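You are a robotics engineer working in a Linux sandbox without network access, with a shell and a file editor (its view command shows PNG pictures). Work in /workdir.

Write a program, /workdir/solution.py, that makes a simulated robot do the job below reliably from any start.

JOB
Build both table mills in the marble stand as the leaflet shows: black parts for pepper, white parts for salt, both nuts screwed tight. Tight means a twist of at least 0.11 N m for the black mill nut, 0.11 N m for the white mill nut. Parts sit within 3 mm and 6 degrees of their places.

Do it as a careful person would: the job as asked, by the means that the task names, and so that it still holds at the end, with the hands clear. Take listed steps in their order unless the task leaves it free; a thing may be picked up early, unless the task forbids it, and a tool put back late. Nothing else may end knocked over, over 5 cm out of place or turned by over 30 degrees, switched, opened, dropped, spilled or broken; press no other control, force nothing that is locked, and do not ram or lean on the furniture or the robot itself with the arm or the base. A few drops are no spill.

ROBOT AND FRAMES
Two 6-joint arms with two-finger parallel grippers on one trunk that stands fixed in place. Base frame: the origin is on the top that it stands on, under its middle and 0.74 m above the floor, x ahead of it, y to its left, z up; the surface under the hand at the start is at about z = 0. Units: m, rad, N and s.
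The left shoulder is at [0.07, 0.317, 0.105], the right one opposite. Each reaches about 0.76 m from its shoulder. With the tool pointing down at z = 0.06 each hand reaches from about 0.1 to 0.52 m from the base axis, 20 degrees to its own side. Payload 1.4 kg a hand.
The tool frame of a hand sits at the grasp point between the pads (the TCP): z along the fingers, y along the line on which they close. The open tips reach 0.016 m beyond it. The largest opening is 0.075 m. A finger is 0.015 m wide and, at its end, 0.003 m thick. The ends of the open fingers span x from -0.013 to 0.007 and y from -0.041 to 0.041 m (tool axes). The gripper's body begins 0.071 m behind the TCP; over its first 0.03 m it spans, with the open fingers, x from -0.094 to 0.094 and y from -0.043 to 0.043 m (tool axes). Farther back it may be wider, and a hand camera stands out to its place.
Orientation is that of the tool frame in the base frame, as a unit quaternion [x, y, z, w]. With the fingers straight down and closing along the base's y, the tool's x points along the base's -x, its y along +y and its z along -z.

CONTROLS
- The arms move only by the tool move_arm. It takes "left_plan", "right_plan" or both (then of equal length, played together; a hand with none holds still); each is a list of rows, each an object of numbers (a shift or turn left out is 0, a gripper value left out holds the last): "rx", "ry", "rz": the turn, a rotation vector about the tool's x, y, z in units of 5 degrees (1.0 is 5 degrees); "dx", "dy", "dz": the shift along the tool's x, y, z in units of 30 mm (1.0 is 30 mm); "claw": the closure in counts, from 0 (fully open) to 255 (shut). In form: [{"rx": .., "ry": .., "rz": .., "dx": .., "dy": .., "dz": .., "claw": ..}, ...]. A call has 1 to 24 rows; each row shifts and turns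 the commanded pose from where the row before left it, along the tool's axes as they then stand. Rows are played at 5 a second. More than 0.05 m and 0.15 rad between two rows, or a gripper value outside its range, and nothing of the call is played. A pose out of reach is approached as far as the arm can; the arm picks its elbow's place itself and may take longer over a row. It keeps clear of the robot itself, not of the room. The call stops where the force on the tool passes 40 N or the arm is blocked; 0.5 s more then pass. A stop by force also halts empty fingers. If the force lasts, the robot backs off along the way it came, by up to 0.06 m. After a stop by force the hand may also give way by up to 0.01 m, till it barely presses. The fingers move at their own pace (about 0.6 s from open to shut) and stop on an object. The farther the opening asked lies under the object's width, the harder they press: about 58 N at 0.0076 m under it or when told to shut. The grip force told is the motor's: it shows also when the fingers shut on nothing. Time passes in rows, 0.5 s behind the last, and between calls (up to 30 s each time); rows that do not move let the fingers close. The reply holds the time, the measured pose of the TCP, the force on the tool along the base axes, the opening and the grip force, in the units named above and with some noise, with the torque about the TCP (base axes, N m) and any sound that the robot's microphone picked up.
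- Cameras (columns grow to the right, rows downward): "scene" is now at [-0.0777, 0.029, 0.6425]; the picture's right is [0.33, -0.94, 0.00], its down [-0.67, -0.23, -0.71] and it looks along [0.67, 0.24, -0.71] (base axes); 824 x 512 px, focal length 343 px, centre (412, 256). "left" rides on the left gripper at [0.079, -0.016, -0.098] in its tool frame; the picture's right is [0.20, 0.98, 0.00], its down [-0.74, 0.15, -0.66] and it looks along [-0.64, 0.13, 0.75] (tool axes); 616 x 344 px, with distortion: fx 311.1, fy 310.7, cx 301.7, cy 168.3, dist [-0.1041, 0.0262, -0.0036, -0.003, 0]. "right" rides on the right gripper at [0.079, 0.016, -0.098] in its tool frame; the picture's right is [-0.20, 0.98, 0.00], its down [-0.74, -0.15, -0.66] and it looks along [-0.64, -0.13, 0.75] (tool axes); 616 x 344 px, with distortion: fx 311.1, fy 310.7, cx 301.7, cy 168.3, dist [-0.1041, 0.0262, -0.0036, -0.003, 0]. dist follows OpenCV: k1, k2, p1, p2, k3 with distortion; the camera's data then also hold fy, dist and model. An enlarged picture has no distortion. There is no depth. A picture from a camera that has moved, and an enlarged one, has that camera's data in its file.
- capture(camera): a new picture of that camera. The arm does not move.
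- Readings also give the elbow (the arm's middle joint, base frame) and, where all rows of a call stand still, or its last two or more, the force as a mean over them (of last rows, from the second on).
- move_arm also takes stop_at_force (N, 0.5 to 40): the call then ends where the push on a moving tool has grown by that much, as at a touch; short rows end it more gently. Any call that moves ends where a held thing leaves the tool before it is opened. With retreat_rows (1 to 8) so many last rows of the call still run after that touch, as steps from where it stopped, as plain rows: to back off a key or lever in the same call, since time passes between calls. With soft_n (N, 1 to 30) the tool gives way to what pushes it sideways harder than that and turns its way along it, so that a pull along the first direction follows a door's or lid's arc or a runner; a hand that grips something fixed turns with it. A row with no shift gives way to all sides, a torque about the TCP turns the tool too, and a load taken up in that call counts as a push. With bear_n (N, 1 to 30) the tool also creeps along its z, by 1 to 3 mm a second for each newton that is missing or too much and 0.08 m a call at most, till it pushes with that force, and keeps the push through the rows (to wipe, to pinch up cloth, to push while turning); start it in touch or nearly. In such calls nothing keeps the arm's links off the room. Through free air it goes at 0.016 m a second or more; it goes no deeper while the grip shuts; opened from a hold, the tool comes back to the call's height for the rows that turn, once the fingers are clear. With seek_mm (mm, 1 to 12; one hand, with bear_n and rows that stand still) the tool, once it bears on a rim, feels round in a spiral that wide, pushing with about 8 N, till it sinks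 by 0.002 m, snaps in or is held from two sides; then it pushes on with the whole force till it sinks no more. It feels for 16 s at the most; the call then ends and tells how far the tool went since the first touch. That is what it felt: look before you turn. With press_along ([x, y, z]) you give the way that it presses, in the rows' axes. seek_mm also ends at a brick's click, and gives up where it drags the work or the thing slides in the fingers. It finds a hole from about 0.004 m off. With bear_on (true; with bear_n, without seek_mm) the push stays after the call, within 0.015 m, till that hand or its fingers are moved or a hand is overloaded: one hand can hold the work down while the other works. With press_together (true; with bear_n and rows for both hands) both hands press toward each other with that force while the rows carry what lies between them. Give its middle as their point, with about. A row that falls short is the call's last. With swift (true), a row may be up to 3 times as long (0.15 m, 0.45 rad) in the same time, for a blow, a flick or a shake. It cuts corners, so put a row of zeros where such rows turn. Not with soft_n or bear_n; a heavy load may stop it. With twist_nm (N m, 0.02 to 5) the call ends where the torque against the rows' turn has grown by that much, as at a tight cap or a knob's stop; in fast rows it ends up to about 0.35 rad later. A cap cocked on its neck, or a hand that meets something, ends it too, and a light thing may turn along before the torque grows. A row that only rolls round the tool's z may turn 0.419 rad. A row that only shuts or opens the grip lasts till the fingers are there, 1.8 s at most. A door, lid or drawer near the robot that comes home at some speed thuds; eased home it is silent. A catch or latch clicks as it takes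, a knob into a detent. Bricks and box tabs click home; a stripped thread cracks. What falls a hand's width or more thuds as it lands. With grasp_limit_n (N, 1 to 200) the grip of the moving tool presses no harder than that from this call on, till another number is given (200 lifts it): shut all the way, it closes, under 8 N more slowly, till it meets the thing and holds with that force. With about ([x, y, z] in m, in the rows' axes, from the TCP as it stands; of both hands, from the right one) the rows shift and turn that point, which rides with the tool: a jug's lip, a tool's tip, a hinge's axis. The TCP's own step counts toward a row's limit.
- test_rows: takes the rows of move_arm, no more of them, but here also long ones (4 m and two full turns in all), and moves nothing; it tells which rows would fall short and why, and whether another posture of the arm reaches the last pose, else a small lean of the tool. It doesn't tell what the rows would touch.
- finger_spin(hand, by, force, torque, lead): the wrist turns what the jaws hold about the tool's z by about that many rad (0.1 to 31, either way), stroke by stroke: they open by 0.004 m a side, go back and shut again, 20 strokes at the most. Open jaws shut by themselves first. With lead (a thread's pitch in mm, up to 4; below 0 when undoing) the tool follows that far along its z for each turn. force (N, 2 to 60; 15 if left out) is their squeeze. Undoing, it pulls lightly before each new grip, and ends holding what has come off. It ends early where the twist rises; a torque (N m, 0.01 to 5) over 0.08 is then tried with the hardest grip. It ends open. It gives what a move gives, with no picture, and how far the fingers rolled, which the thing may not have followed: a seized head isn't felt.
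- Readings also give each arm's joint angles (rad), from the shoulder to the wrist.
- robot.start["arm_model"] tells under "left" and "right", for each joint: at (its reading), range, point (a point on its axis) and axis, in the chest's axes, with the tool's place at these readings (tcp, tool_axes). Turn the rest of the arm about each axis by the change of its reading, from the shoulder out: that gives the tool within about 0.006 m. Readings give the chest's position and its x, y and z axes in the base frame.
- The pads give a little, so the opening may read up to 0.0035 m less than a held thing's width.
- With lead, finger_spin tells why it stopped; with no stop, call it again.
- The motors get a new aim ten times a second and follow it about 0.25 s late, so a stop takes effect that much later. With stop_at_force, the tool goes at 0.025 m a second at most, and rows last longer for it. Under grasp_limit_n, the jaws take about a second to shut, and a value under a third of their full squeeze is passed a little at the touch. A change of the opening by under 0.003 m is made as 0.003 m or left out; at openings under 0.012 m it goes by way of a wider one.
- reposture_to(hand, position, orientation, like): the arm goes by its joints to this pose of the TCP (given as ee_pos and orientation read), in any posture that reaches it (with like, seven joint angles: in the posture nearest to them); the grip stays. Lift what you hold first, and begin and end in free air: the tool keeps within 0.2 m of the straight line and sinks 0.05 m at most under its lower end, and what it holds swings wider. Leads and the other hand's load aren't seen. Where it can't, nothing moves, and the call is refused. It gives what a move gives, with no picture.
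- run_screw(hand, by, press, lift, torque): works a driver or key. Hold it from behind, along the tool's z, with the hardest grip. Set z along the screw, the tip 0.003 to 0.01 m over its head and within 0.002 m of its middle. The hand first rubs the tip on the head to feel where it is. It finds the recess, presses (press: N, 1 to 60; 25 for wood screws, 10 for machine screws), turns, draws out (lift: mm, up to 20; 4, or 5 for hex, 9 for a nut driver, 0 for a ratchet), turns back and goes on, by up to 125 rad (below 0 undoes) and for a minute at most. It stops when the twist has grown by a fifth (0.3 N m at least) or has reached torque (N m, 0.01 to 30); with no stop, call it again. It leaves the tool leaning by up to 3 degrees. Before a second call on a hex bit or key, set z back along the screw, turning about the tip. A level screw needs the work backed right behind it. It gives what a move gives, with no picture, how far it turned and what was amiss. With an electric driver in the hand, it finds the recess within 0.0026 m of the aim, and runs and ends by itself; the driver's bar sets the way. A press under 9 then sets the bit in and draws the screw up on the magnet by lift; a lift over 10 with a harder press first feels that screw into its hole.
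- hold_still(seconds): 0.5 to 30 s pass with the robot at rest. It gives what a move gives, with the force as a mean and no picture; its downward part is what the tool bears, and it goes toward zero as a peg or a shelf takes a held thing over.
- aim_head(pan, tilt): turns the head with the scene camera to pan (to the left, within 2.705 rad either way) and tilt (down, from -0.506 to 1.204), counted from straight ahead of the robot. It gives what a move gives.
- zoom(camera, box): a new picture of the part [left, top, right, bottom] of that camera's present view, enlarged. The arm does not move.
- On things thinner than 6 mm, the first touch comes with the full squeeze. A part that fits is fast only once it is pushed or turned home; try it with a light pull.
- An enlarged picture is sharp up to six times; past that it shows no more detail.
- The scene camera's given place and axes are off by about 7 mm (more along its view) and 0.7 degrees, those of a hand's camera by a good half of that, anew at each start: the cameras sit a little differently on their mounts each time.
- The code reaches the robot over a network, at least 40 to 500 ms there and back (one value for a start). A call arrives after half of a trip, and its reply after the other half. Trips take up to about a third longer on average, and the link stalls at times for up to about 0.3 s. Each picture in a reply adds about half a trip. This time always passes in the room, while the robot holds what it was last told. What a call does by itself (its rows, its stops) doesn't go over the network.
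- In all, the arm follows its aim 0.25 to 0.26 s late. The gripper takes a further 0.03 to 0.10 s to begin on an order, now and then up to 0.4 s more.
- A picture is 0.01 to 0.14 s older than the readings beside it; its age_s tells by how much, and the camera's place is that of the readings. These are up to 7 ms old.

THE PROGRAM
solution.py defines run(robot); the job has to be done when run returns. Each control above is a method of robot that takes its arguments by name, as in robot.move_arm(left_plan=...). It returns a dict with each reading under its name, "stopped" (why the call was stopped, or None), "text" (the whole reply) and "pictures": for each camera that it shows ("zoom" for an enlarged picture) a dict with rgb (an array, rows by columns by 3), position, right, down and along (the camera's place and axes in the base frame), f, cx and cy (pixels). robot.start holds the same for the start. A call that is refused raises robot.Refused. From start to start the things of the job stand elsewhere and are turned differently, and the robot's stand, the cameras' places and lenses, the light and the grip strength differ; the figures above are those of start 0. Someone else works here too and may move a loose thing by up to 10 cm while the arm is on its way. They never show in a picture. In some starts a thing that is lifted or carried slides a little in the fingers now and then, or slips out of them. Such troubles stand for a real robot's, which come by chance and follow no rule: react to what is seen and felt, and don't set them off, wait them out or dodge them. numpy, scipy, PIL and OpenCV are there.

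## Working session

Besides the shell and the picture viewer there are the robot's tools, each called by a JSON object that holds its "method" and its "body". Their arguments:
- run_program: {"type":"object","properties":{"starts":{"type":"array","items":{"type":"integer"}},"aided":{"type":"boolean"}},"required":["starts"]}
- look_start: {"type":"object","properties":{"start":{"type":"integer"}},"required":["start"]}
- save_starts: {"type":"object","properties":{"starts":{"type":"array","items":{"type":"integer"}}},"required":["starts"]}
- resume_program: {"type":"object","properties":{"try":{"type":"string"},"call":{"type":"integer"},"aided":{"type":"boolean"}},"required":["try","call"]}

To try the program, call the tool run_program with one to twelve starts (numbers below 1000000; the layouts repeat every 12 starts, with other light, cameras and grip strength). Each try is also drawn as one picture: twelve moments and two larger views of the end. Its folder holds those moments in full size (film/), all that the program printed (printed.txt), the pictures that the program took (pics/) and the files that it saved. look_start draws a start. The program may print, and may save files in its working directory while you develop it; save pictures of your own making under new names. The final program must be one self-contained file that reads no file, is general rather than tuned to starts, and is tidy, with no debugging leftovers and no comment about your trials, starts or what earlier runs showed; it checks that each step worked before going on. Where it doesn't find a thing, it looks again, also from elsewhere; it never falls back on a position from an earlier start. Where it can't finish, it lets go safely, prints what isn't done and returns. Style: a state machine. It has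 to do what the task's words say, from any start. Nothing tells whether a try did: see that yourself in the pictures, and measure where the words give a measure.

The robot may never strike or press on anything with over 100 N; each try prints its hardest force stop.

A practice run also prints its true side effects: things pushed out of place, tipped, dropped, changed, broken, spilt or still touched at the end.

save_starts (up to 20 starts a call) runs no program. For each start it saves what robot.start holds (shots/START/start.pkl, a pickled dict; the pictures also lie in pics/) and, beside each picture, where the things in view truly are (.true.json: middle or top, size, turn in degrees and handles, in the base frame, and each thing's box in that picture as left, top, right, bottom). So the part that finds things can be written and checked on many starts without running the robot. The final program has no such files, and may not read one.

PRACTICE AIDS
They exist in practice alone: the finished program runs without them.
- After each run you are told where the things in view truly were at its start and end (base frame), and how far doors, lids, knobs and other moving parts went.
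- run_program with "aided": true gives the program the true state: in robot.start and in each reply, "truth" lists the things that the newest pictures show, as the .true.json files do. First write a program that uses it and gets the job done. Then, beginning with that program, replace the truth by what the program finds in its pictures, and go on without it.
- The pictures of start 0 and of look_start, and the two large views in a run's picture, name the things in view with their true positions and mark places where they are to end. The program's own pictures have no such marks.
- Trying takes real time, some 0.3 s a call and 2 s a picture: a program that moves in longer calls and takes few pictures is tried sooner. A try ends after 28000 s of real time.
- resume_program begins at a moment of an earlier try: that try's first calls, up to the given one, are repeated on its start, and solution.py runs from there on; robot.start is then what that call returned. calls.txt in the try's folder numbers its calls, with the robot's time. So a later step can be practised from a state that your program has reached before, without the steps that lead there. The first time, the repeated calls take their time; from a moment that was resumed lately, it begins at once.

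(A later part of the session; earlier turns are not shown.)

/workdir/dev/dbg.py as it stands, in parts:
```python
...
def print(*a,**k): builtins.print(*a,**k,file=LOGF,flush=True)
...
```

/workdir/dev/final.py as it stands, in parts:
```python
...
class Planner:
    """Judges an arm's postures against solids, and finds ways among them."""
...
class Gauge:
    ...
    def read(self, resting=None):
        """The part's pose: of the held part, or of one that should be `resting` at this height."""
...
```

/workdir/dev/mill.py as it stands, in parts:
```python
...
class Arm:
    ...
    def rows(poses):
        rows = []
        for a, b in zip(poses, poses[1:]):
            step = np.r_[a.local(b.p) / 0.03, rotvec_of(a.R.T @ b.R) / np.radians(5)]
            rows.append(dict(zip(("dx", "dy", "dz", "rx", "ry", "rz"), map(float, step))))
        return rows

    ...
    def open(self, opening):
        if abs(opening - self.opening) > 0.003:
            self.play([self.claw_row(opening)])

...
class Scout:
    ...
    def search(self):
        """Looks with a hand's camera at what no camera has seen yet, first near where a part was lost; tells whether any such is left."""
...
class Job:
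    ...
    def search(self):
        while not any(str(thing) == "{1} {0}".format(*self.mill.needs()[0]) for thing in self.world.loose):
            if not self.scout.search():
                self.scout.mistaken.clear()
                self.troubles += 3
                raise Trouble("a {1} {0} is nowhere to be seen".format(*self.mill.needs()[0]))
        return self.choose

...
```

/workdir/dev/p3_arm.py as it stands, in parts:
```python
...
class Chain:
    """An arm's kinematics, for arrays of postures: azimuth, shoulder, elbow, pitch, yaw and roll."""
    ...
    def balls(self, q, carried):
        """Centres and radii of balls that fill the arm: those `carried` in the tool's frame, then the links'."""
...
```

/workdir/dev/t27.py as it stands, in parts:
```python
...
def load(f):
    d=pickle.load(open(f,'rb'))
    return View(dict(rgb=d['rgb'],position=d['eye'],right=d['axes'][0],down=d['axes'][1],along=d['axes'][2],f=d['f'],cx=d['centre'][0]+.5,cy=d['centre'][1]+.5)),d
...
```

{"method": "run_program", "body": {"starts": [9,21], "aided": true}}

```text
start 9: the program ran to its end; ended at 144 s after 1219 calls; force stops 0; side effects: none; picture: runs/038_start9/film.png
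truly, at the start (base frame, m): marble mill stand middle [0.33, 0.273, 0.013], turned -87.0 degrees; peppercorn jar middle [0.365, 0.026, 0.074], turned -91.0 degrees; mill spring middle [0.532, 0.458, 0.008], turned 140.0 degrees; steel mill crown middle [0.494, -0.123, 0.025], turned -122.0 degrees; rock salt jar middle [0.219, 0.049, 0.074], turned -175.0 degrees; mill spring middle [0.391, 0.133, 0.008], turned 48.0 degrees; white grinding cone middle [0.223, 0.119, 0.01], turned 154.0 degrees; steel mill crown middle [0.11, -0.091, 0.025], turned 122.0 degrees; black mill nut middle [0.287, 0.121, 0.009], turned 44.0 degrees; white mill nut middle [0.116, 0.209, 0.009], turned -85.0 degrees; funnel bridge middle [0.35, -0.265, 0.018], turned 0.0 degrees; red crossbar middle [0.35, -0.35, 0.021], turned 0.0 degrees; bar rest middle [0.35, -0.305, 0.007], turned 0.0 degrees; black thumb nut middle [0.415, -0.48, 0.009], turned -180.0 degrees; leaflet middle [0.577, 0.147, 0.133], turned -89.0 degrees; mill parts board middle [0.195, 0.285, 0.01], turned -90.0 degrees
truly, at the end (base frame, m): marble mill stand middle [0.33, 0.273, 0.013], turned -87.0 degrees; peppercorn jar middle [0.365, 0.026, 0.074], turned -91.0 degrees; mill spring middle [0.532, 0.458, 0.008], turned 140.0 degrees; black grinding ring middle [0.294, 0.44, 0.012], turned 132.0 degrees; black grinding cone middle [0.237, 0.445, 0.01], turned -155.0 degrees; steel mill crown middle [0.494, -0.123, 0.025], turned -122.0 degrees; rock salt jar middle [0.219, 0.049, 0.074], turned -175.0 degrees; mill spring middle [0.391, 0.133, 0.008], turned 48.0 degrees; white grinding cone middle [0.223, 0.119, 0.01], turned 154.0 degrees; steel mill crown middle [0.11, -0.091, 0.025], turned 122.0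 degrees; black mill nut middle [0.287, 0.121, 0.009], turned 44.0 degrees; white mill nut middle [0.116, 0.209, 0.009], turned -85.0 degrees

start 21: the program ran to its end; ended at 641 s after 1219 calls; force stops 0; side effects: none; picture: runs/038_start21/film.png
truly, at the start (base frame, m): marble mill stand middle [0.33, 0.273, 0.013], turned -87.0 degrees; peppercorn jar middle [0.365, 0.026, 0.074], turned -91.0 degrees; mill spring middle [0.532, 0.458, 0.008], turned 140.0 degrees; steel mill crown middle [0.494, -0.123, 0.025], turned -122.0 degrees; rock salt jar middle [0.219, 0.049, 0.074], turned -175.0 degrees; mill spring middle [0.391, 0.133, 0.008], turned 48.0 degrees; white grinding cone middle [0.223, 0.119, 0.01], turned 154.0 degrees; steel mill crown middle [0.11, -0.091, 0.025], turned 122.0 degrees; black mill nut middle [0.287, 0.121, 0.009], turned 44.0 degrees; white mill nut middle [0.116, 0.209, 0.009], turned -85.0 degrees; funnel bridge middle [0.35, -0.265, 0.018], turned 0.0 degrees; red crossbar middle [0.35, -0.35, 0.021], turned 0.0 degrees; bar rest middle [0.35, -0.305, 0.007], turned 0.0 degrees; black thumb nut middle [0.415, -0.48, 0.009], turned -180.0 degrees; leaflet middle [0.577, 0.147, 0.133], turned -89.0 degrees; mill parts board middle [0.195, 0.285, 0.01], turned -90.0 degrees
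truly, at the end (base frame, m): marble mill stand middle [0.33, 0.273, 0.013], turned -87.0 degrees; peppercorn jar middle [0.365, 0.026, 0.074], turned -91.0 degrees; mill spring middle [0.532, 0.458, 0.008], turned 140.0 degrees; black grinding ring middle [0.294, 0.44, 0.012], turned 132.0 degrees; black grinding cone middle [0.237, 0.445, 0.01], turned -155.0 degrees; steel mill crown middle [0.494, -0.123, 0.025], turned -122.0 degrees; rock salt jar middle [0.219, 0.049, 0.074], turned -175.0 degrees; mill spring middle [0.391, 0.133, 0.008], turned 48.0 degrees; white grinding cone middle [0.223, 0.119, 0.01], turned 154.0 degrees; steel mill crown middle [0.11, -0.091, 0.025], turned 122.0 degrees; black mill nut middle [0.287, 0.121, 0.009], turned 44.0 degrees; white mill nut middle [0.116, 0.209, 0.009], turned -85.0 degrees
```

```bash
cd /workdir/dev; cat > t45.py <<'E'
import pickle,numpy as np,re,collections
from mill import *
np.set_printoptions(precision=3,suppress=True,linewidth=170)
D=[]
for r in('038_start9','038_start21'): D+=pickle.load(open(f'/workdir/runs/{r}/rows.pkl','rb'))
S=[]
for name,op,q,room,text in D:
    m=re.search(r"short: row ([\d, ]+)",text); rows=list(map(int,re.findall(r'\d+',m.group(1)))) if m else []
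    why=re.search(r"\(row \d+: ([^;]*); short by ([\d.]+) m and ([\d.]+)",text)
    S.append((name,op,q,room,bool(rows) and max(rows)>=6,rows,why and why.groups(),text))
if __name__=='__main__':
  print(collections.Counter((s[0],s[4],s[6] and s[6][0][:40]) for s in S))
  for name in('left','right'):
    for op in(0,.038,.07):
        print(name,op,[(lo,f"{np.mean([s[4] for s in S if s[0]==name and s[1]==op and lo<=s[3]*1000<lo+4]):.2f}") for lo in range(-10,22,4)])
  print([s[7] for s in S if s[7].startswith('REF')][:2]); print([s[7] for s in S if s[4] and s[3]>.015][:4])
E
python t45.py
```

```text
Counter({('left', False, None): 1536, ('right', False, None): 352, ('left', True, "the arm would meet the robot's body"): 263, ('right', True, "the arm would meet the robot's body"): 154, ('right', True, 'the arm would meet the other arm'): 94, ('left', False, "the arm would meet the robot's body"): 1})
left 0 [(-10, '0.32'), (-6, '0.13'), (-2, '0.07'), (2, '0.01'), (6, '0.03'), (10, '0.00'), (14, '0.03'), (18, '0.06')]
left 0.038 [(-10, '0.56'), (-6, '0.32'), (-2, '0.14'), (2, '0.08'), (6, '0.04'), (10, '0.03'), (14, '0.08'), (18, '0.04')]
left 0.07 [(-10, '0.65'), (-6, '0.26'), (-2, '0.08'), (2, '0.07'), (6, '0.05'), (10, '0.06'), (14, '0.05'), (18, '0.03')]
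right 0 [(-10, '0.78'), (-6, '0.65'), (-2, '0.54'), (2, '0.24'), (6, '0.39'), (10, '0.28'), (14, '0.26'), (18, '0.21')]
right 0.038 [(-10, '0.95'), (-6, '0.68'), (-2, '0.50'), (2, '0.27'), (6, '0.38'), (10, '0.39'), (14, '0.16'), (18, '0.31')]
right 0.07 [(-10, '0.78'), (-6, '0.57'), (-2, '0.39'), (2, '0.15'), (6, '0.19'), (10, '0.39'), (14, '0.37'), (18, '0.35')]
[]
["left hand would fall short: row 8 (row 8: the arm would meet the robot's body; short by 0.015 m and 0.0 rad; no clear posture reaches the last pose from here; it does with the tool turned by [-0.175, -0.192, 0.017] rad about the base axes)", "left hand would fall short: row 6, 7, 8 (row 6: the arm would meet the robot's body; short by 0.003 m and 0.017 rad; no clear posture reaches the last pose from here; it does with the tool turned by [0.175, 0.175, 0.087] rad about the base axes)", "left hand would fall short: row 6, 7, 8 (row 6: the arm would meet the robot's body; short by 0.053 m and 0.262 rad; another posture of the arm reaches the last pose)", "left hand would fall short: row 6, 7, 8 (row 6: the arm would meet the robot's body; short by 0.01 m and 0.052 rad; no clear posture reaches the last pose from here; it does with the tool turned by [0.0, 0.244, 0.105] rad about the base axes)"]
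```

```bash
cd /workdir/dev; cat > t46.py <<'E'
from t45 import *
from scipy.optimize import differential_evolution
S=[s for s in S if not(s[6] and 'other arm' in s[6][0])]
C=[];Rr=[];Y=np.array([s[4] for s in S]); own=[]
class A: load=None
for name,op,q,*_ in S:
    a=A(); a.chain=Chain(1 if name=='left' else -1); pl=Planner(a,[],op,None)
    c,r=a.chain.balls(q,pl.carried); C.append(c[:,:-4].reshape(-1,3)); Rr.append(np.tile(r[:-4],3)); own.append(pl.room(q)[0].min())
C=np.array(C)-vec(.06,.3,0); Rr=np.array(Rr); own=np.array(own); nb=len(r)-4
def gaps(x):
    L,r,h,x0,rt,zt=x
    g1=np.sqrt((C[...,0]-x0)**2+np.maximum(np.abs(C[...,1])-L,0)**2+(C[...,2]-h)**2)-r-Rr
    g2=np.sqrt(C[...,0]**2+C[...,1]**2+np.maximum(C[...,2]-zt,0)**2)-rt-Rr
    return g1,g2
def loss(x):
    g=np.minimum(*gaps(x)).min(1); return np.mean(1/(1+np.exp(np.clip(np.where(Y,-g,g)/.0015,-30,30))))
x0=[.072,.039,.041,0,.0,0.]; g=np.minimum(*gaps(x0)).min(1); print('now',np.mean((g<0)!=Y),loss(x0),Y.mean())
res=differential_evolution(loss,[(.04,.11),(.01,.06),(0,.06),(-.01,.01),(.02,.07),(.0,.16)],maxiter=25,popsize=6,seed=0,polish=False); print(res.x,res.fun)
g1,g2=gaps(res.x); g=np.minimum(g1,g2).min(1); print('err',np.mean((g<0)!=Y),'missed',np.mean((g>.003)&Y),'overcautious',np.mean((g<-.003)&~Y))
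for i in np.nonzero((g>.006)&Y)[0][:30]:
    k=np.minimum(g1,g2)[i].argmin(); print(S[i][0],S[i][1],round(g[i],3),'own',round(own[i],3),'ball',k%nb,'st',k//nb,S[i][5],S[i][6][1:],S[i][2][2])
E
python t46.py
```

```text
now 0.1821335646140503 0.19204176821979865 0.1808326105810928
[ 0.073  0.042  0.02  -0.003  0.025  0.034] 0.1429018050397242
err 0.13356461405030357 missed 0.08759757155247182 overcautious 0.011708586296617519
left 0.0 0.012 own 0.001 ball 2 st 2 [5, 6, 7, 8] ('0.019', '0.087') [-2.074  0.13   2.291  1.111  0.186  0.053]
left 0.0 0.034 own -0.009 ball 3 st 2 [8] ('0.006', '0.0') [-0.289 -0.379  2.561  1.006 -0.447 -0.104]
left 0.0 0.045 own 0.0 ball 2 st 2 [8] ('0.009', '0.0') [-1.803 -0.216  2.355  0.983  0.281 -0.254]
left 0.0 0.006 own -0.006 ball 0 st 2 [8] ('0.005', '0.0') [-1.478 -0.186  2.361  1.166  0.033  0.351]
left 0.0 0.045 own 0.019 ball 43 st 2 [8] ('0.015', '0.0') [-1.754 -0.161  2.363  0.825  0.024 -0.206]
left 0.0 0.031 own 0.006 ball 1 st 2 [6, 7, 8] ('0.088', '0.489') [-2.096  0.008  2.236  1.177  0.033  0.113]
left 0.0 0.047 own 0.015 ball 43 st 2 [5, 6, 7, 8] ('0.009', '0.035') [-2.172 -0.117  2.351  0.861  0.355 -0.275]
left 0.0 0.026 own -0.001 ball 35 st 2 [6, 7, 8] ('0.039', '0.349') [-1.829  0.017  2.418  1.033  0.657  0.188]
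left 0.0 0.036 own 0.006 ball 43 st 2 [5, 6, 7, 8] ('0.023', '0.105') [-2.13   0.004  2.357  0.885  0.409  0.2  ]
left 0.038 0.007 own 0.04 ball 0 st 2 [8] ('0.026', '0.0') [-1.705  0.082  2.248  1.191 -0.133  1.022]
left 0.038 0.018 own 0.04 ball 0 st 2 [6, 7, 8] ('0.003', '0.017') [-1.721 -0.019  2.268  1.173  0.191  0.585]
left 0.038 0.031 own 0.005 ball 43 st 2 [8] ('0.024', '0.0') [-1.791 -0.21   2.425  0.763  0.022 -0.131]
left 0.038 0.018 own -0.001 ball 2 st 2 [8] ('0.006', '0.0') [-0.419 -0.251  2.493  1.163 -0.055  0.604]
left 0.038 0.023 own -0.005 ball 3 st 2 [6, 7, 8] ('0.009', '0.035') [-1.835 -0.156  2.377  0.993  0.032 -0.123]
left 0.038 0.051 own -0.003 ball 2 st 2 [5, 6, 7, 8] ('0.044', '0.175') [-2.295 -0.051  2.33   0.996  0.368 -0.153]
left 0.038 0.028 own -0.009 ball 3 st 2 [7, 8] ('0.021', '0.0') [-0.67  -0.754  2.61   1.063  0.042 -0.612]
left 0.038 0.035 own -0.009 ball 25 st 2 [8] ('0.023', '0.0') [ 0.368 -0.636  2.615  1.155 -0.035 -1.787]
left 0.038 0.025 own -0.009 ball 12 st 2 [7, 8] ('0.03', '0.017') [ 0.522 -0.253  2.598  0.839  0.688  0.418]
left 0.038 0.027 own -0.004 ball 1 st 2 [6, 7, 8] ('0.043', '0.209') [-2.02  -0.158  2.305  1.136  0.016  0.11 ]
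left 0.038 0.045 own -0.008 ball 24 st 2 [8] ('0.026', '0.0') [-0.17  -0.586  2.602  1.127  0.073  1.924]
left 0.038 0.057 own -0.009 ball 2 st 2 [8] ('0.014', '0.0') [-0.024 -0.002  2.393  1.08   0.225  0.235]
left 0.038 0.029 own -0.008 ball 31 st 2 [6] ('0.004', '0.017') [ 1.042 -0.771  2.82   0.744 -0.419 -0.848]
left 0.038 0.012 own -0.008 ball 2 st 2 [8] ('0.032', '0.0') [ 1.391 -0.777  2.588  1.123 -0.373  1.046]
left 0.038 0.021 own -0.007 ball 24 st 2 [8] ('0.012', '0.0') [-0.756 -0.47   2.589  1.185  0.134  1.189]
left 0.038 0.009 own 0.04 ball 0 st 2 [5, 6, 7, 8] ('0.049', '0.314') [-2.309  0.117  2.308  1.175  0.188  1.022]
left 0.038 0.009 own -0.008 ball 3 st 2 [8] ('0.03', '0.0') [-0.84  -0.585  2.536  1.151  0.032 -0.692]
left 0.038 0.033 own -0.005 ball 43 st 2 [8] ('0.023', '0.0') [ 0.58  -0.644  2.593  1.065 -0.131  0.796]
left 0.038 0.008 own -0.008 ball 43 st 2 [8] ('0.031', '0.0') [-0.859 -0.732  2.709  0.695 -0.199 -0.323]
left 0.038 0.01 own 0.027 ball 12 st 2 [6, 7, 8] ('0.016', '0.14') [-1.687  0.094  2.374  1.067  0.442  0.458]
left 0.038 0.063 own 0.017 ball 43 st 2 [6, 7, 8] ('0.053', '0.262') [-2.074 -0.116  2.254  1.025 -0.117  0.365]
```

```bash
cd /workdir/dev; python -c "import pyflakes" 2>&1; python -c "import black" 2>&1; awk '{n=length($0); if(n>120)a++; if(n>130)b++; if(n>140)c++} END{print NR,a,b,c}' final.py; cat > lint.py <<'E'
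import ast,re,collections
s=open('final.py').read(); T=ast.parse(s)
words=collections.Counter(re.findall(r'[A-Za-z_]\w*',s))
for n in ast.walk(T):
    names=[]
    if isinstance(n,(ast.FunctionDef,ast.ClassDef)): names=[n.name]
    elif isinstance(n,ast.Name) and isinstance(n.ctx,ast.Store): names=[n.id]
    elif isinstance(n,ast.Attribute) and isinstance(n.ctx,ast.Store): names=[n.attr]
    elif isinstance(n,ast.alias): names=[n.asname or n.name]
    for x in names:
        if words[x]<2 and not x.startswith('_'): print('unused',x,getattr(n,'lineno',0))
for f in ast.walk(T):
    if isinstance(f,ast.FunctionDef):
        st={n.id for n in ast.walk(f) if isinstance(n,ast.Name) and isinstance(n.ctx,ast.Store)}|{a.arg for a in f.args.args}
        ld={n.id for n in ast.walk(f) if isinstance(n,ast.Name) and isinstance(n.ctx,ast.Load)}
        u=st-ld-{'_','self'}
        if u: print('unused local',f.name,u)
loads={n.attr for n in ast.walk(T) if isinstance(n,ast.Attribute) and isinstance(n.ctx,ast.Load)}
print('attrs never read',{n.attr for n in ast.walk(T) if isinstance(n,ast.Attribute) and isinstance(n.ctx,ast.Store)}-loads)
E
python lint.py; grep -n '.\{131,\}' p[0-9]_*.py | cut -c1-220
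```

```text
Traceback (most recent call last):
  File "<string>", line 1, in <module>
    import pyflakes
ModuleNotFoundError: No module named 'pyflakes'
Traceback (most recent call last):
  File "<string>", line 1, in <module>
    import black
ModuleNotFoundError: No module named 'black'
2730 114 39 11
unused local try_out {'kinds', 'lying'}
attrs never read set()
p2_vision.py:294:    lines = [(line / MM + (0, side * opening / MM / 2, 0), weight) for side in (near, -near) for line, weight in FINGERS[side][0].lines]
p2_vision.py:403:        total = total / max(weights[near].clip(0).sum(), 1e-6) - 0.006 * np.sum(shifts @ np.linalg.inv(self.scatter) * shifts, axis=-1)
p2_vision.py:452:        return self.score * min(1.0, 0.4 + self.share) + 0.06 * np.log(self.score * self.share * self.whole_weight * self.spacing / 0.1 + 1e-3)
p3_arm.py:257:        short = re.search(r"short: row ([\d, ]+)", self.link.call("test_rows", **{f"{self.name}_plan": self.rows(lead + poses)})["text"])
p3_arm.py:300:        return grip.turned(turn_onto(grip.axis, grip.axis * ((0, 1, 0) if endwise else (1, 0, 1))), held).shifted(vec(0, -held[1], 0))
p3_arm.py:324:            others += [fitted(view, self.first_grip.turned(vec(0, turn, 0), TIPS), 0.005, 0.12) for turn in (-0.75, -0.5, -0.25, 0.25, 0.5, 0.75)]
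p4_world.py:135:        return (np.hypot(points[..., 0] - 0.06, np.abs(points[..., 1]) - 0.3) < 0.68) & (points[..., 0] > -0.03) & (norm(points[..., :2]) > 0.085)
p5_survey.py:30:        ahead = (self.x[:, None] - view.eye[0]) * view.axes[2, 0] > view.eye[2] * view.axes[2, 2] - (self.y - view.eye[1]) * view.axes[2, 1]
p5_survey.py:83:        return cv2.warpAffine(roundness, spread, image.shape[::-1], flags=cv2.INTER_LINEAR | cv2.WARP_INVERSE_MAP) * (sigma / shrink) ** 2
p5_survey.py:141:    marble = opened((top.green > 1.2) & (top.light > 0.35) & top.seen & ~top.shadow(world.FEET + world.TURRETS + world.room + arms), disc(4))
p5_survey.py:235:        fill = self.top.sample(self.top.foreign, self.top.project(back if mirrors else fit.skin())).mean() / (0.25 if kind in STEEL else 0.55)
p5_survey.py:261:        outside = [axis * z + side * way for z in lengths for way in (-0.034, 0.034)] + [point - axis * 0.055 for point in arc] * 2
p5_survey.py:262:        inside, outside = (top.sample(self.speckle, top.project(centre + points) + self.SHIFTS[:, None]) for points in (inside, outside))
p5_survey.py:279:                thing.pose = Pose(self.top.on_plane(self.top.project(thing.middle), self.floor + thing.rest_height) - UP * thing.rest_height)
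p5_survey.py:361:            if needed and norm(thing.middle - self.world.stand.p) < 0.7 and not thing.among(self.things) and self.free()[spot.index]:
p5_survey.py:377:        rest = opened((self.top.foreign > 0.5) & self.free() & ~self.top.shadow(self.screens + [(thing.shape, thing.pose) for thing in known], 12), disc(5))
p6_plan.py:71:        return out.min() > min(0.04, self.chain.outreach(self.arm.posture) - 0.002) and np.all(np.minimum(*self.room(q)) > np.minimum(needed, margin))
p7_scout.py:49:        odd = (clearance(world.clutter, cells[:, None], 0.0) < 0) & (top.sample(np.float32(survey.other_job), top.project(cells)) < 0.5)
p7_scout.py:85:        """Looks with a hand's camera at what no camera has seen yet, first near where a part was lost; tells whether any such is left."""
p8_pick.py:106:        planner = self.crew.planner(arm, opening, without=(thing, BOARD if floor > 0.005 else None, STAND if floor > 0.02 else None))
p8_pick.py:170:        space = clearance(planner.solids, body + (strokes[:, None] * np.linspace(0, 1, 10)[:, None])[:, :, None], 0.003, most=0.06)
p8_pick.py:198:        means = [(self.grasps(arm, thing, mill, holds, cramped) for arm, thing in pairs for holds in holds_on(thing) for cramped in (False, True)),
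p8_pick.py:202:                            key=lambda offer: offer[0] + offer[1].thing.tries - offer[1].thing.score + self.whim * chance.random())
p8_pick.py:239:        kinds = next(set(kinds) for kinds in Spot.KINDS.values() if thing.kind in kinds) & {kind for kind, _ in self.world.wanted()}
p8_pick.py:249:                    fits.append((kind, Fit(view, SHAPES[kind], guess, spread, vec(0.07, 0.07, 0.2), screens).run(3 if wire else 1)))
p8_pick.py:271:        if str(seen) == str(thing) and angle_between(axis, thing.pose.axis) < 0.4 and norm(off) < (0.015 if thing.rough else 0.06):
p8_pick.py:297:            touched = arm.slide(goal.shifted(-goal.axis * back), step=0.008 if back else 0.004, stop_at_force=None if back > 0.02 else 12)
p8_pick.py:334:            worries = [planner.discomfort(*planner.judge(spots[number[topples], None] - axes @ TIPS + UP * np.c_[[0.02, 0.05]], axes)[1:])
p9_fit.py:14:        self.neighbours = [(other.shape, Pose(other.well - mill.well)) for other in crew.world.mills if other.parts and other is not mill]
p9_fit.py:39:        marks = [part.on_axis(-0.025), part.on_axis(0.028), place.on_axis(GATES[self.kind][0][0] - 0.02)] if close else place.point(self.marks)
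p9_fit.py:100:        for spread, least in [(narrow, 0.36 if held and (jar or shape is SPRING_END) else 0.42)] * bool(trusted) + [(wide, 0.52)] * held:
p9_fit.py:128:            sights = {camera: (pose.shifted(-self.bias.get(camera, np.zeros(3))), *rest) for camera, (pose, *rest) in sights.items()}
p9_fit.py:145:            weights[0].append(score ** 2 * ((np.eye(3) - along) / (0.00015 + 0.0005 * distance) ** 2 + along / (0.015 * distance) ** 2))
p9_fit.py:228:        points = mill.well + (circle(0, 0, 0.014, 0.03)[:40:5] if jar else [(0.02 * (-1) ** i, 0, z) for i, z in enumerate(heights)])
p9_fit.py:271:        """Lifts the part, shifts it and pushes it down, by steps from where the arm was told to be; tells whether the force stopped that."""
p9_fit.py:321:            self.arm.slide(gauge.tool_for(RELEASES[kind] + slid - 0.001, (gauge.spot + aim.best(play)) / 2), step=0.004, stop_at_force=12)
p9_fit.py:346:                return low - 0.007 < place.p[2] < high + 0.003 and norm(place.p[:2]) < 0.004 and angle_between(place.axis, UP) < 0.1
p9_fit.py:357:        stopped = arm.play(arm.rows([arm.pose] * 5 + self.arc(frame, -self.SWING, 0.085)), bear_n=press, press_along=down, twist_nm=twist)
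p9_fit.py:394:            arm.play([arm.claw_row(0.0), *arm.rows(arc), arm.claw_row(self.NUT_OPENING), *arm.rows(arc[::-1])], grasp_limit_n=GRIP_FORCE)
```

```bash
cd /workdir/dev; cat > wrapl.py <<'E'
"""wraps long lines inside brackets; keeps the AST"""
import ast,glob,io,tokenize,sys
W=120
def cands(src,ln):
    st=[]; out=[]; prev=None; fdepth=0
    for t in tokenize.generate_tokens(io.StringIO(src).readline):
        if t.start[0]>ln: break
        if t.type==tokenize.FSTRING_START: fdepth+=1
        if t.type==tokenize.FSTRING_END: fdepth-=1
        if fdepth: prev=t; continue
        if t.start[0]==ln and st and prev.end[0]==ln and t.type not in(tokenize.COMMENT,tokenize.NL) and t.start[1]>prev.end[1]:
            pen=None
            if t.string=='for': pen=0
            elif prev.string==',': pen=1+(5 if st[-1][2] else 0)
            elif t.string in('if','else'): pen=1.5
            elif t.string in('and','or'): pen=1.5
            elif t.string in '& | + -'.split() and (prev.type!=tokenize.OP or prev.string in ')]'): pen=2.5
            if pen is not None: out.append((len(st)*3+pen,t.start[1],st[-1][1]+1))
        if t.type==tokenize.OP and t.string in '([{': st.append([t.string,t.start[1],False])
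        elif t.type==tokenize.OP and t.string in ')]}': st.pop()
        elif st and t.string in('for','lambda'): st[-1][2]=True
        elif st and t.string in('in',':'): st[-1][2]=False
        prev=t
    return out
for f in sorted(glob.glob('p[0-9]_*.py')):
    src=open(f).read(); before=ast.dump(ast.parse(src)); ln=1
    while ln<=src.count('\n'):
        L=src.split('\n'); l=L[ln-1]
        if len(l)>W and '#DBG' not in l:
            C=[(pen+abs(col-100)/60,col,ind) for pen,col,ind in cands(src,ln) if col<=W+1 and ind+len(l)-col<=W and ind<=72 and len(l)-col>14 and pen<7.6]
            if C and '  # ' not in l:
                _,col,ind=min(C); L[ln-1:ln]=[l[:col].rstrip(),' '*ind+l[col:]]; src='\n'.join(L)
                print('OK  ',L[ln-1][-60:].strip(),'//',L[ln].strip()[:50])
            else: print('LEFT',f,l.strip())
        ln+=1
    assert ast.dump(ast.parse(src))==before
    if len(sys.argv)>1: open(f,'w').write(src)
E
python wrapl.py | grep LEFT | cut -c6-
```

```text
p2_vision.py self._cache["detail"] = np.clip(np.abs(fine - coarse) / (np.percentile(np.abs(fine - coarse), 60) + 1e-3) - 3, 0, 3)
p2_vision.py `walls` give a silhouette, `rims` show as circles; each ends with a weight, below 0 where no edge should be. `section` is a
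p2_vision.py inside = np.sqrt(np.maximum(self.radius ** 2 - norm(start[:, :2] + ray[:, :2] * nearest[:, None]) ** 2, 0)) / flat
p2_vision.py return self.score * min(1.0, 0.4 + self.share) + 0.06 * np.log(self.score * self.share * self.whole_weight * self.spacing / 0.1 + 1e-3)
p3_arm.py """Tool axes that point down, lean by `lean` toward the bearing `yaw` and by `side` to its left; takes arrays too."""
p3_arm.py bend = np.arccos(np.clip((u * u + v * v - self.UPPER ** 2 - self.FORE ** 2) / (2 * self.UPPER * self.FORE), -1, 1))
p3_arm.py """Whether the robot, which keeps clear of its body by rules of its own, would take the tool through these poses."""
p4_world.py return (np.hypot(points[..., 0] - 0.06, np.abs(points[..., 1]) - 0.3) < 0.68) & (points[..., 0] > -0.03) & (norm(points[..., :2]) > 0.085)
p5_survey.py ahead = (self.x[:, None] - view.eye[0]) * view.axes[2, 0] > view.eye[2] * view.axes[2, 2] - (self.y - view.eye[1]) * view.axes[2, 1]
p5_survey.py step = np.median((top.sample(light, inner) - top.sample(light, outer)) * top.sample(np.float32(top.seen), outer), axis=-1)
p5_survey.py """A black face that mirrors the light is nearly as pale as a white one in shade; then the one `likely` colour holds."""
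p5_survey.py fill = self.top.sample(self.top.foreign, self.top.project(back if mirrors else fit.skin())).mean() / (0.25 if kind in STEEL else 0.55)
p7_scout.py """Whether a sighting deserves a close look: a clear one gets two, a faint one none near where one was in vain."""
p7_scout.py """Looks with a hand's camera at what no camera has seen yet, first near where a part was lost; tells whether any such is left."""
p8_pick.py HOLDS = {"jar": 0.076, "spring": 0.011, "ring": 0.012, "cone": 0.009, "crown": 0.025, "nut": 0.005}  # fingertips' height
p8_pick.py TOPPLES = {"jar": 0.25, "spring": 0.55, "ring": 0.8, "cone": 0.5, "crown": 0.65, "nut": 0.8}   # tilts that it rights itself from
p8_pick.py """Rates random points of a box, then more around the cheapest; gives the best free ones that differ in the tool's axes.
p8_pick.py `rate` takes an array for each of the box's sides, and gives arrays: cost, whether free, the tool's axes, and more.
p8_pick.py """Which of these leans let the left hand bring a part over its mill, with its camera looking on from the side."""
p8_pick.py return np.mean([np.any([np.zeros(len(eyes))] + [shape.hides(pose, eyes, point) for shape, pose in solids], axis=0)
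p8_pick.py body, centre = thing.pose.point(filling(thing.shape)[:, :3]), thing.pose.on_axis(min(thing.shape.height / 2, 0.045))
p8_pick.py """The grasp of one of these parts that promises the least trouble; a push if none is free or many failed; else None."""
p8_pick.py fits.append((kind, Fit(view, SHAPES[kind], guess, spread, vec(0.07, 0.07, 0.2), screens).run(3 if wire else 1)))
p8_pick.py """Looks at the part from just behind the grasp; tells whether that is still good. If not, notes what was seen."""
p8_pick.py if str(seen) == str(thing) and angle_between(axis, thing.pose.axis) < 0.4 and norm(off) < (0.015 if thing.rough else 0.06):
p8_pick.py worries = [planner.discomfort(*planner.judge(spots[number[topples], None] - axes @ TIPS + UP * np.c_[[0.02, 0.05]], axes)[1:])
p9_fit.py """Fits the mill, in a picture that also holds the part, by guesses of (pose, spread, tilt) until one does well."""
p9_fit.py """Guesses for the mill, from a picture of the stand with all that is in it. A camera errs most in where it points."""
p9_fit.py aimed = well.turned(turn_onto(*(place.on_axis(np.mean(self.span)) - view.eye for place in (well, pose))), view.eye)
p9_fit.py """Where the mill would be, going by the left fingers in the picture of another camera; None if they do not show."""
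p9_fit.py sights[camera] = base.pose.inverse() * part.pose, base.pose.local(base.view.eye), min(base.score, part.score)
p9_fit.py weights[0].append(score ** 2 * ((np.eye(3) - along) / (0.00015 + 0.0005 * distance) ** 2 + along / (0.015 * distance) ** 2))
p9_fit.py cost += 0.8 * unit(R[:, 0] @ self.arm.camera.sight * vec(1, 1, 0))[:, 1] ** 2     # the right camera looks along y
p9_fit.py """Brings the right hand's camera to a new place from which it sees the mill from the side; if need be, the head helps."""
p9_fit.py helpers = [crew.right.camera] * (posture is not None) + [crew.head] * (jar or posture is None or len(gauge.vantages) > 0)
p9_fit.py """Opens the left hand; gives a posture over the mill from which it could grip this part at this height of it."""
p9_fit.py """Lifts the part, shifts it and pushes it down, by steps from where the arm was told to be; tells whether the force stopped that."""
p9_fit.py """Takes the part through its gates and down to where it is let go, the higher the more it has slid up in the fingers."""
p9_fit.py return low - 0.007 < place.p[2] < high + 0.003 and norm(place.p[:2]) < 0.004 and angle_between(place.axis, UP) < 0.1
p9_job.py """Looks whether the part that went into the mill last sits right; after a mishap, two cameras have to say so."""
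```

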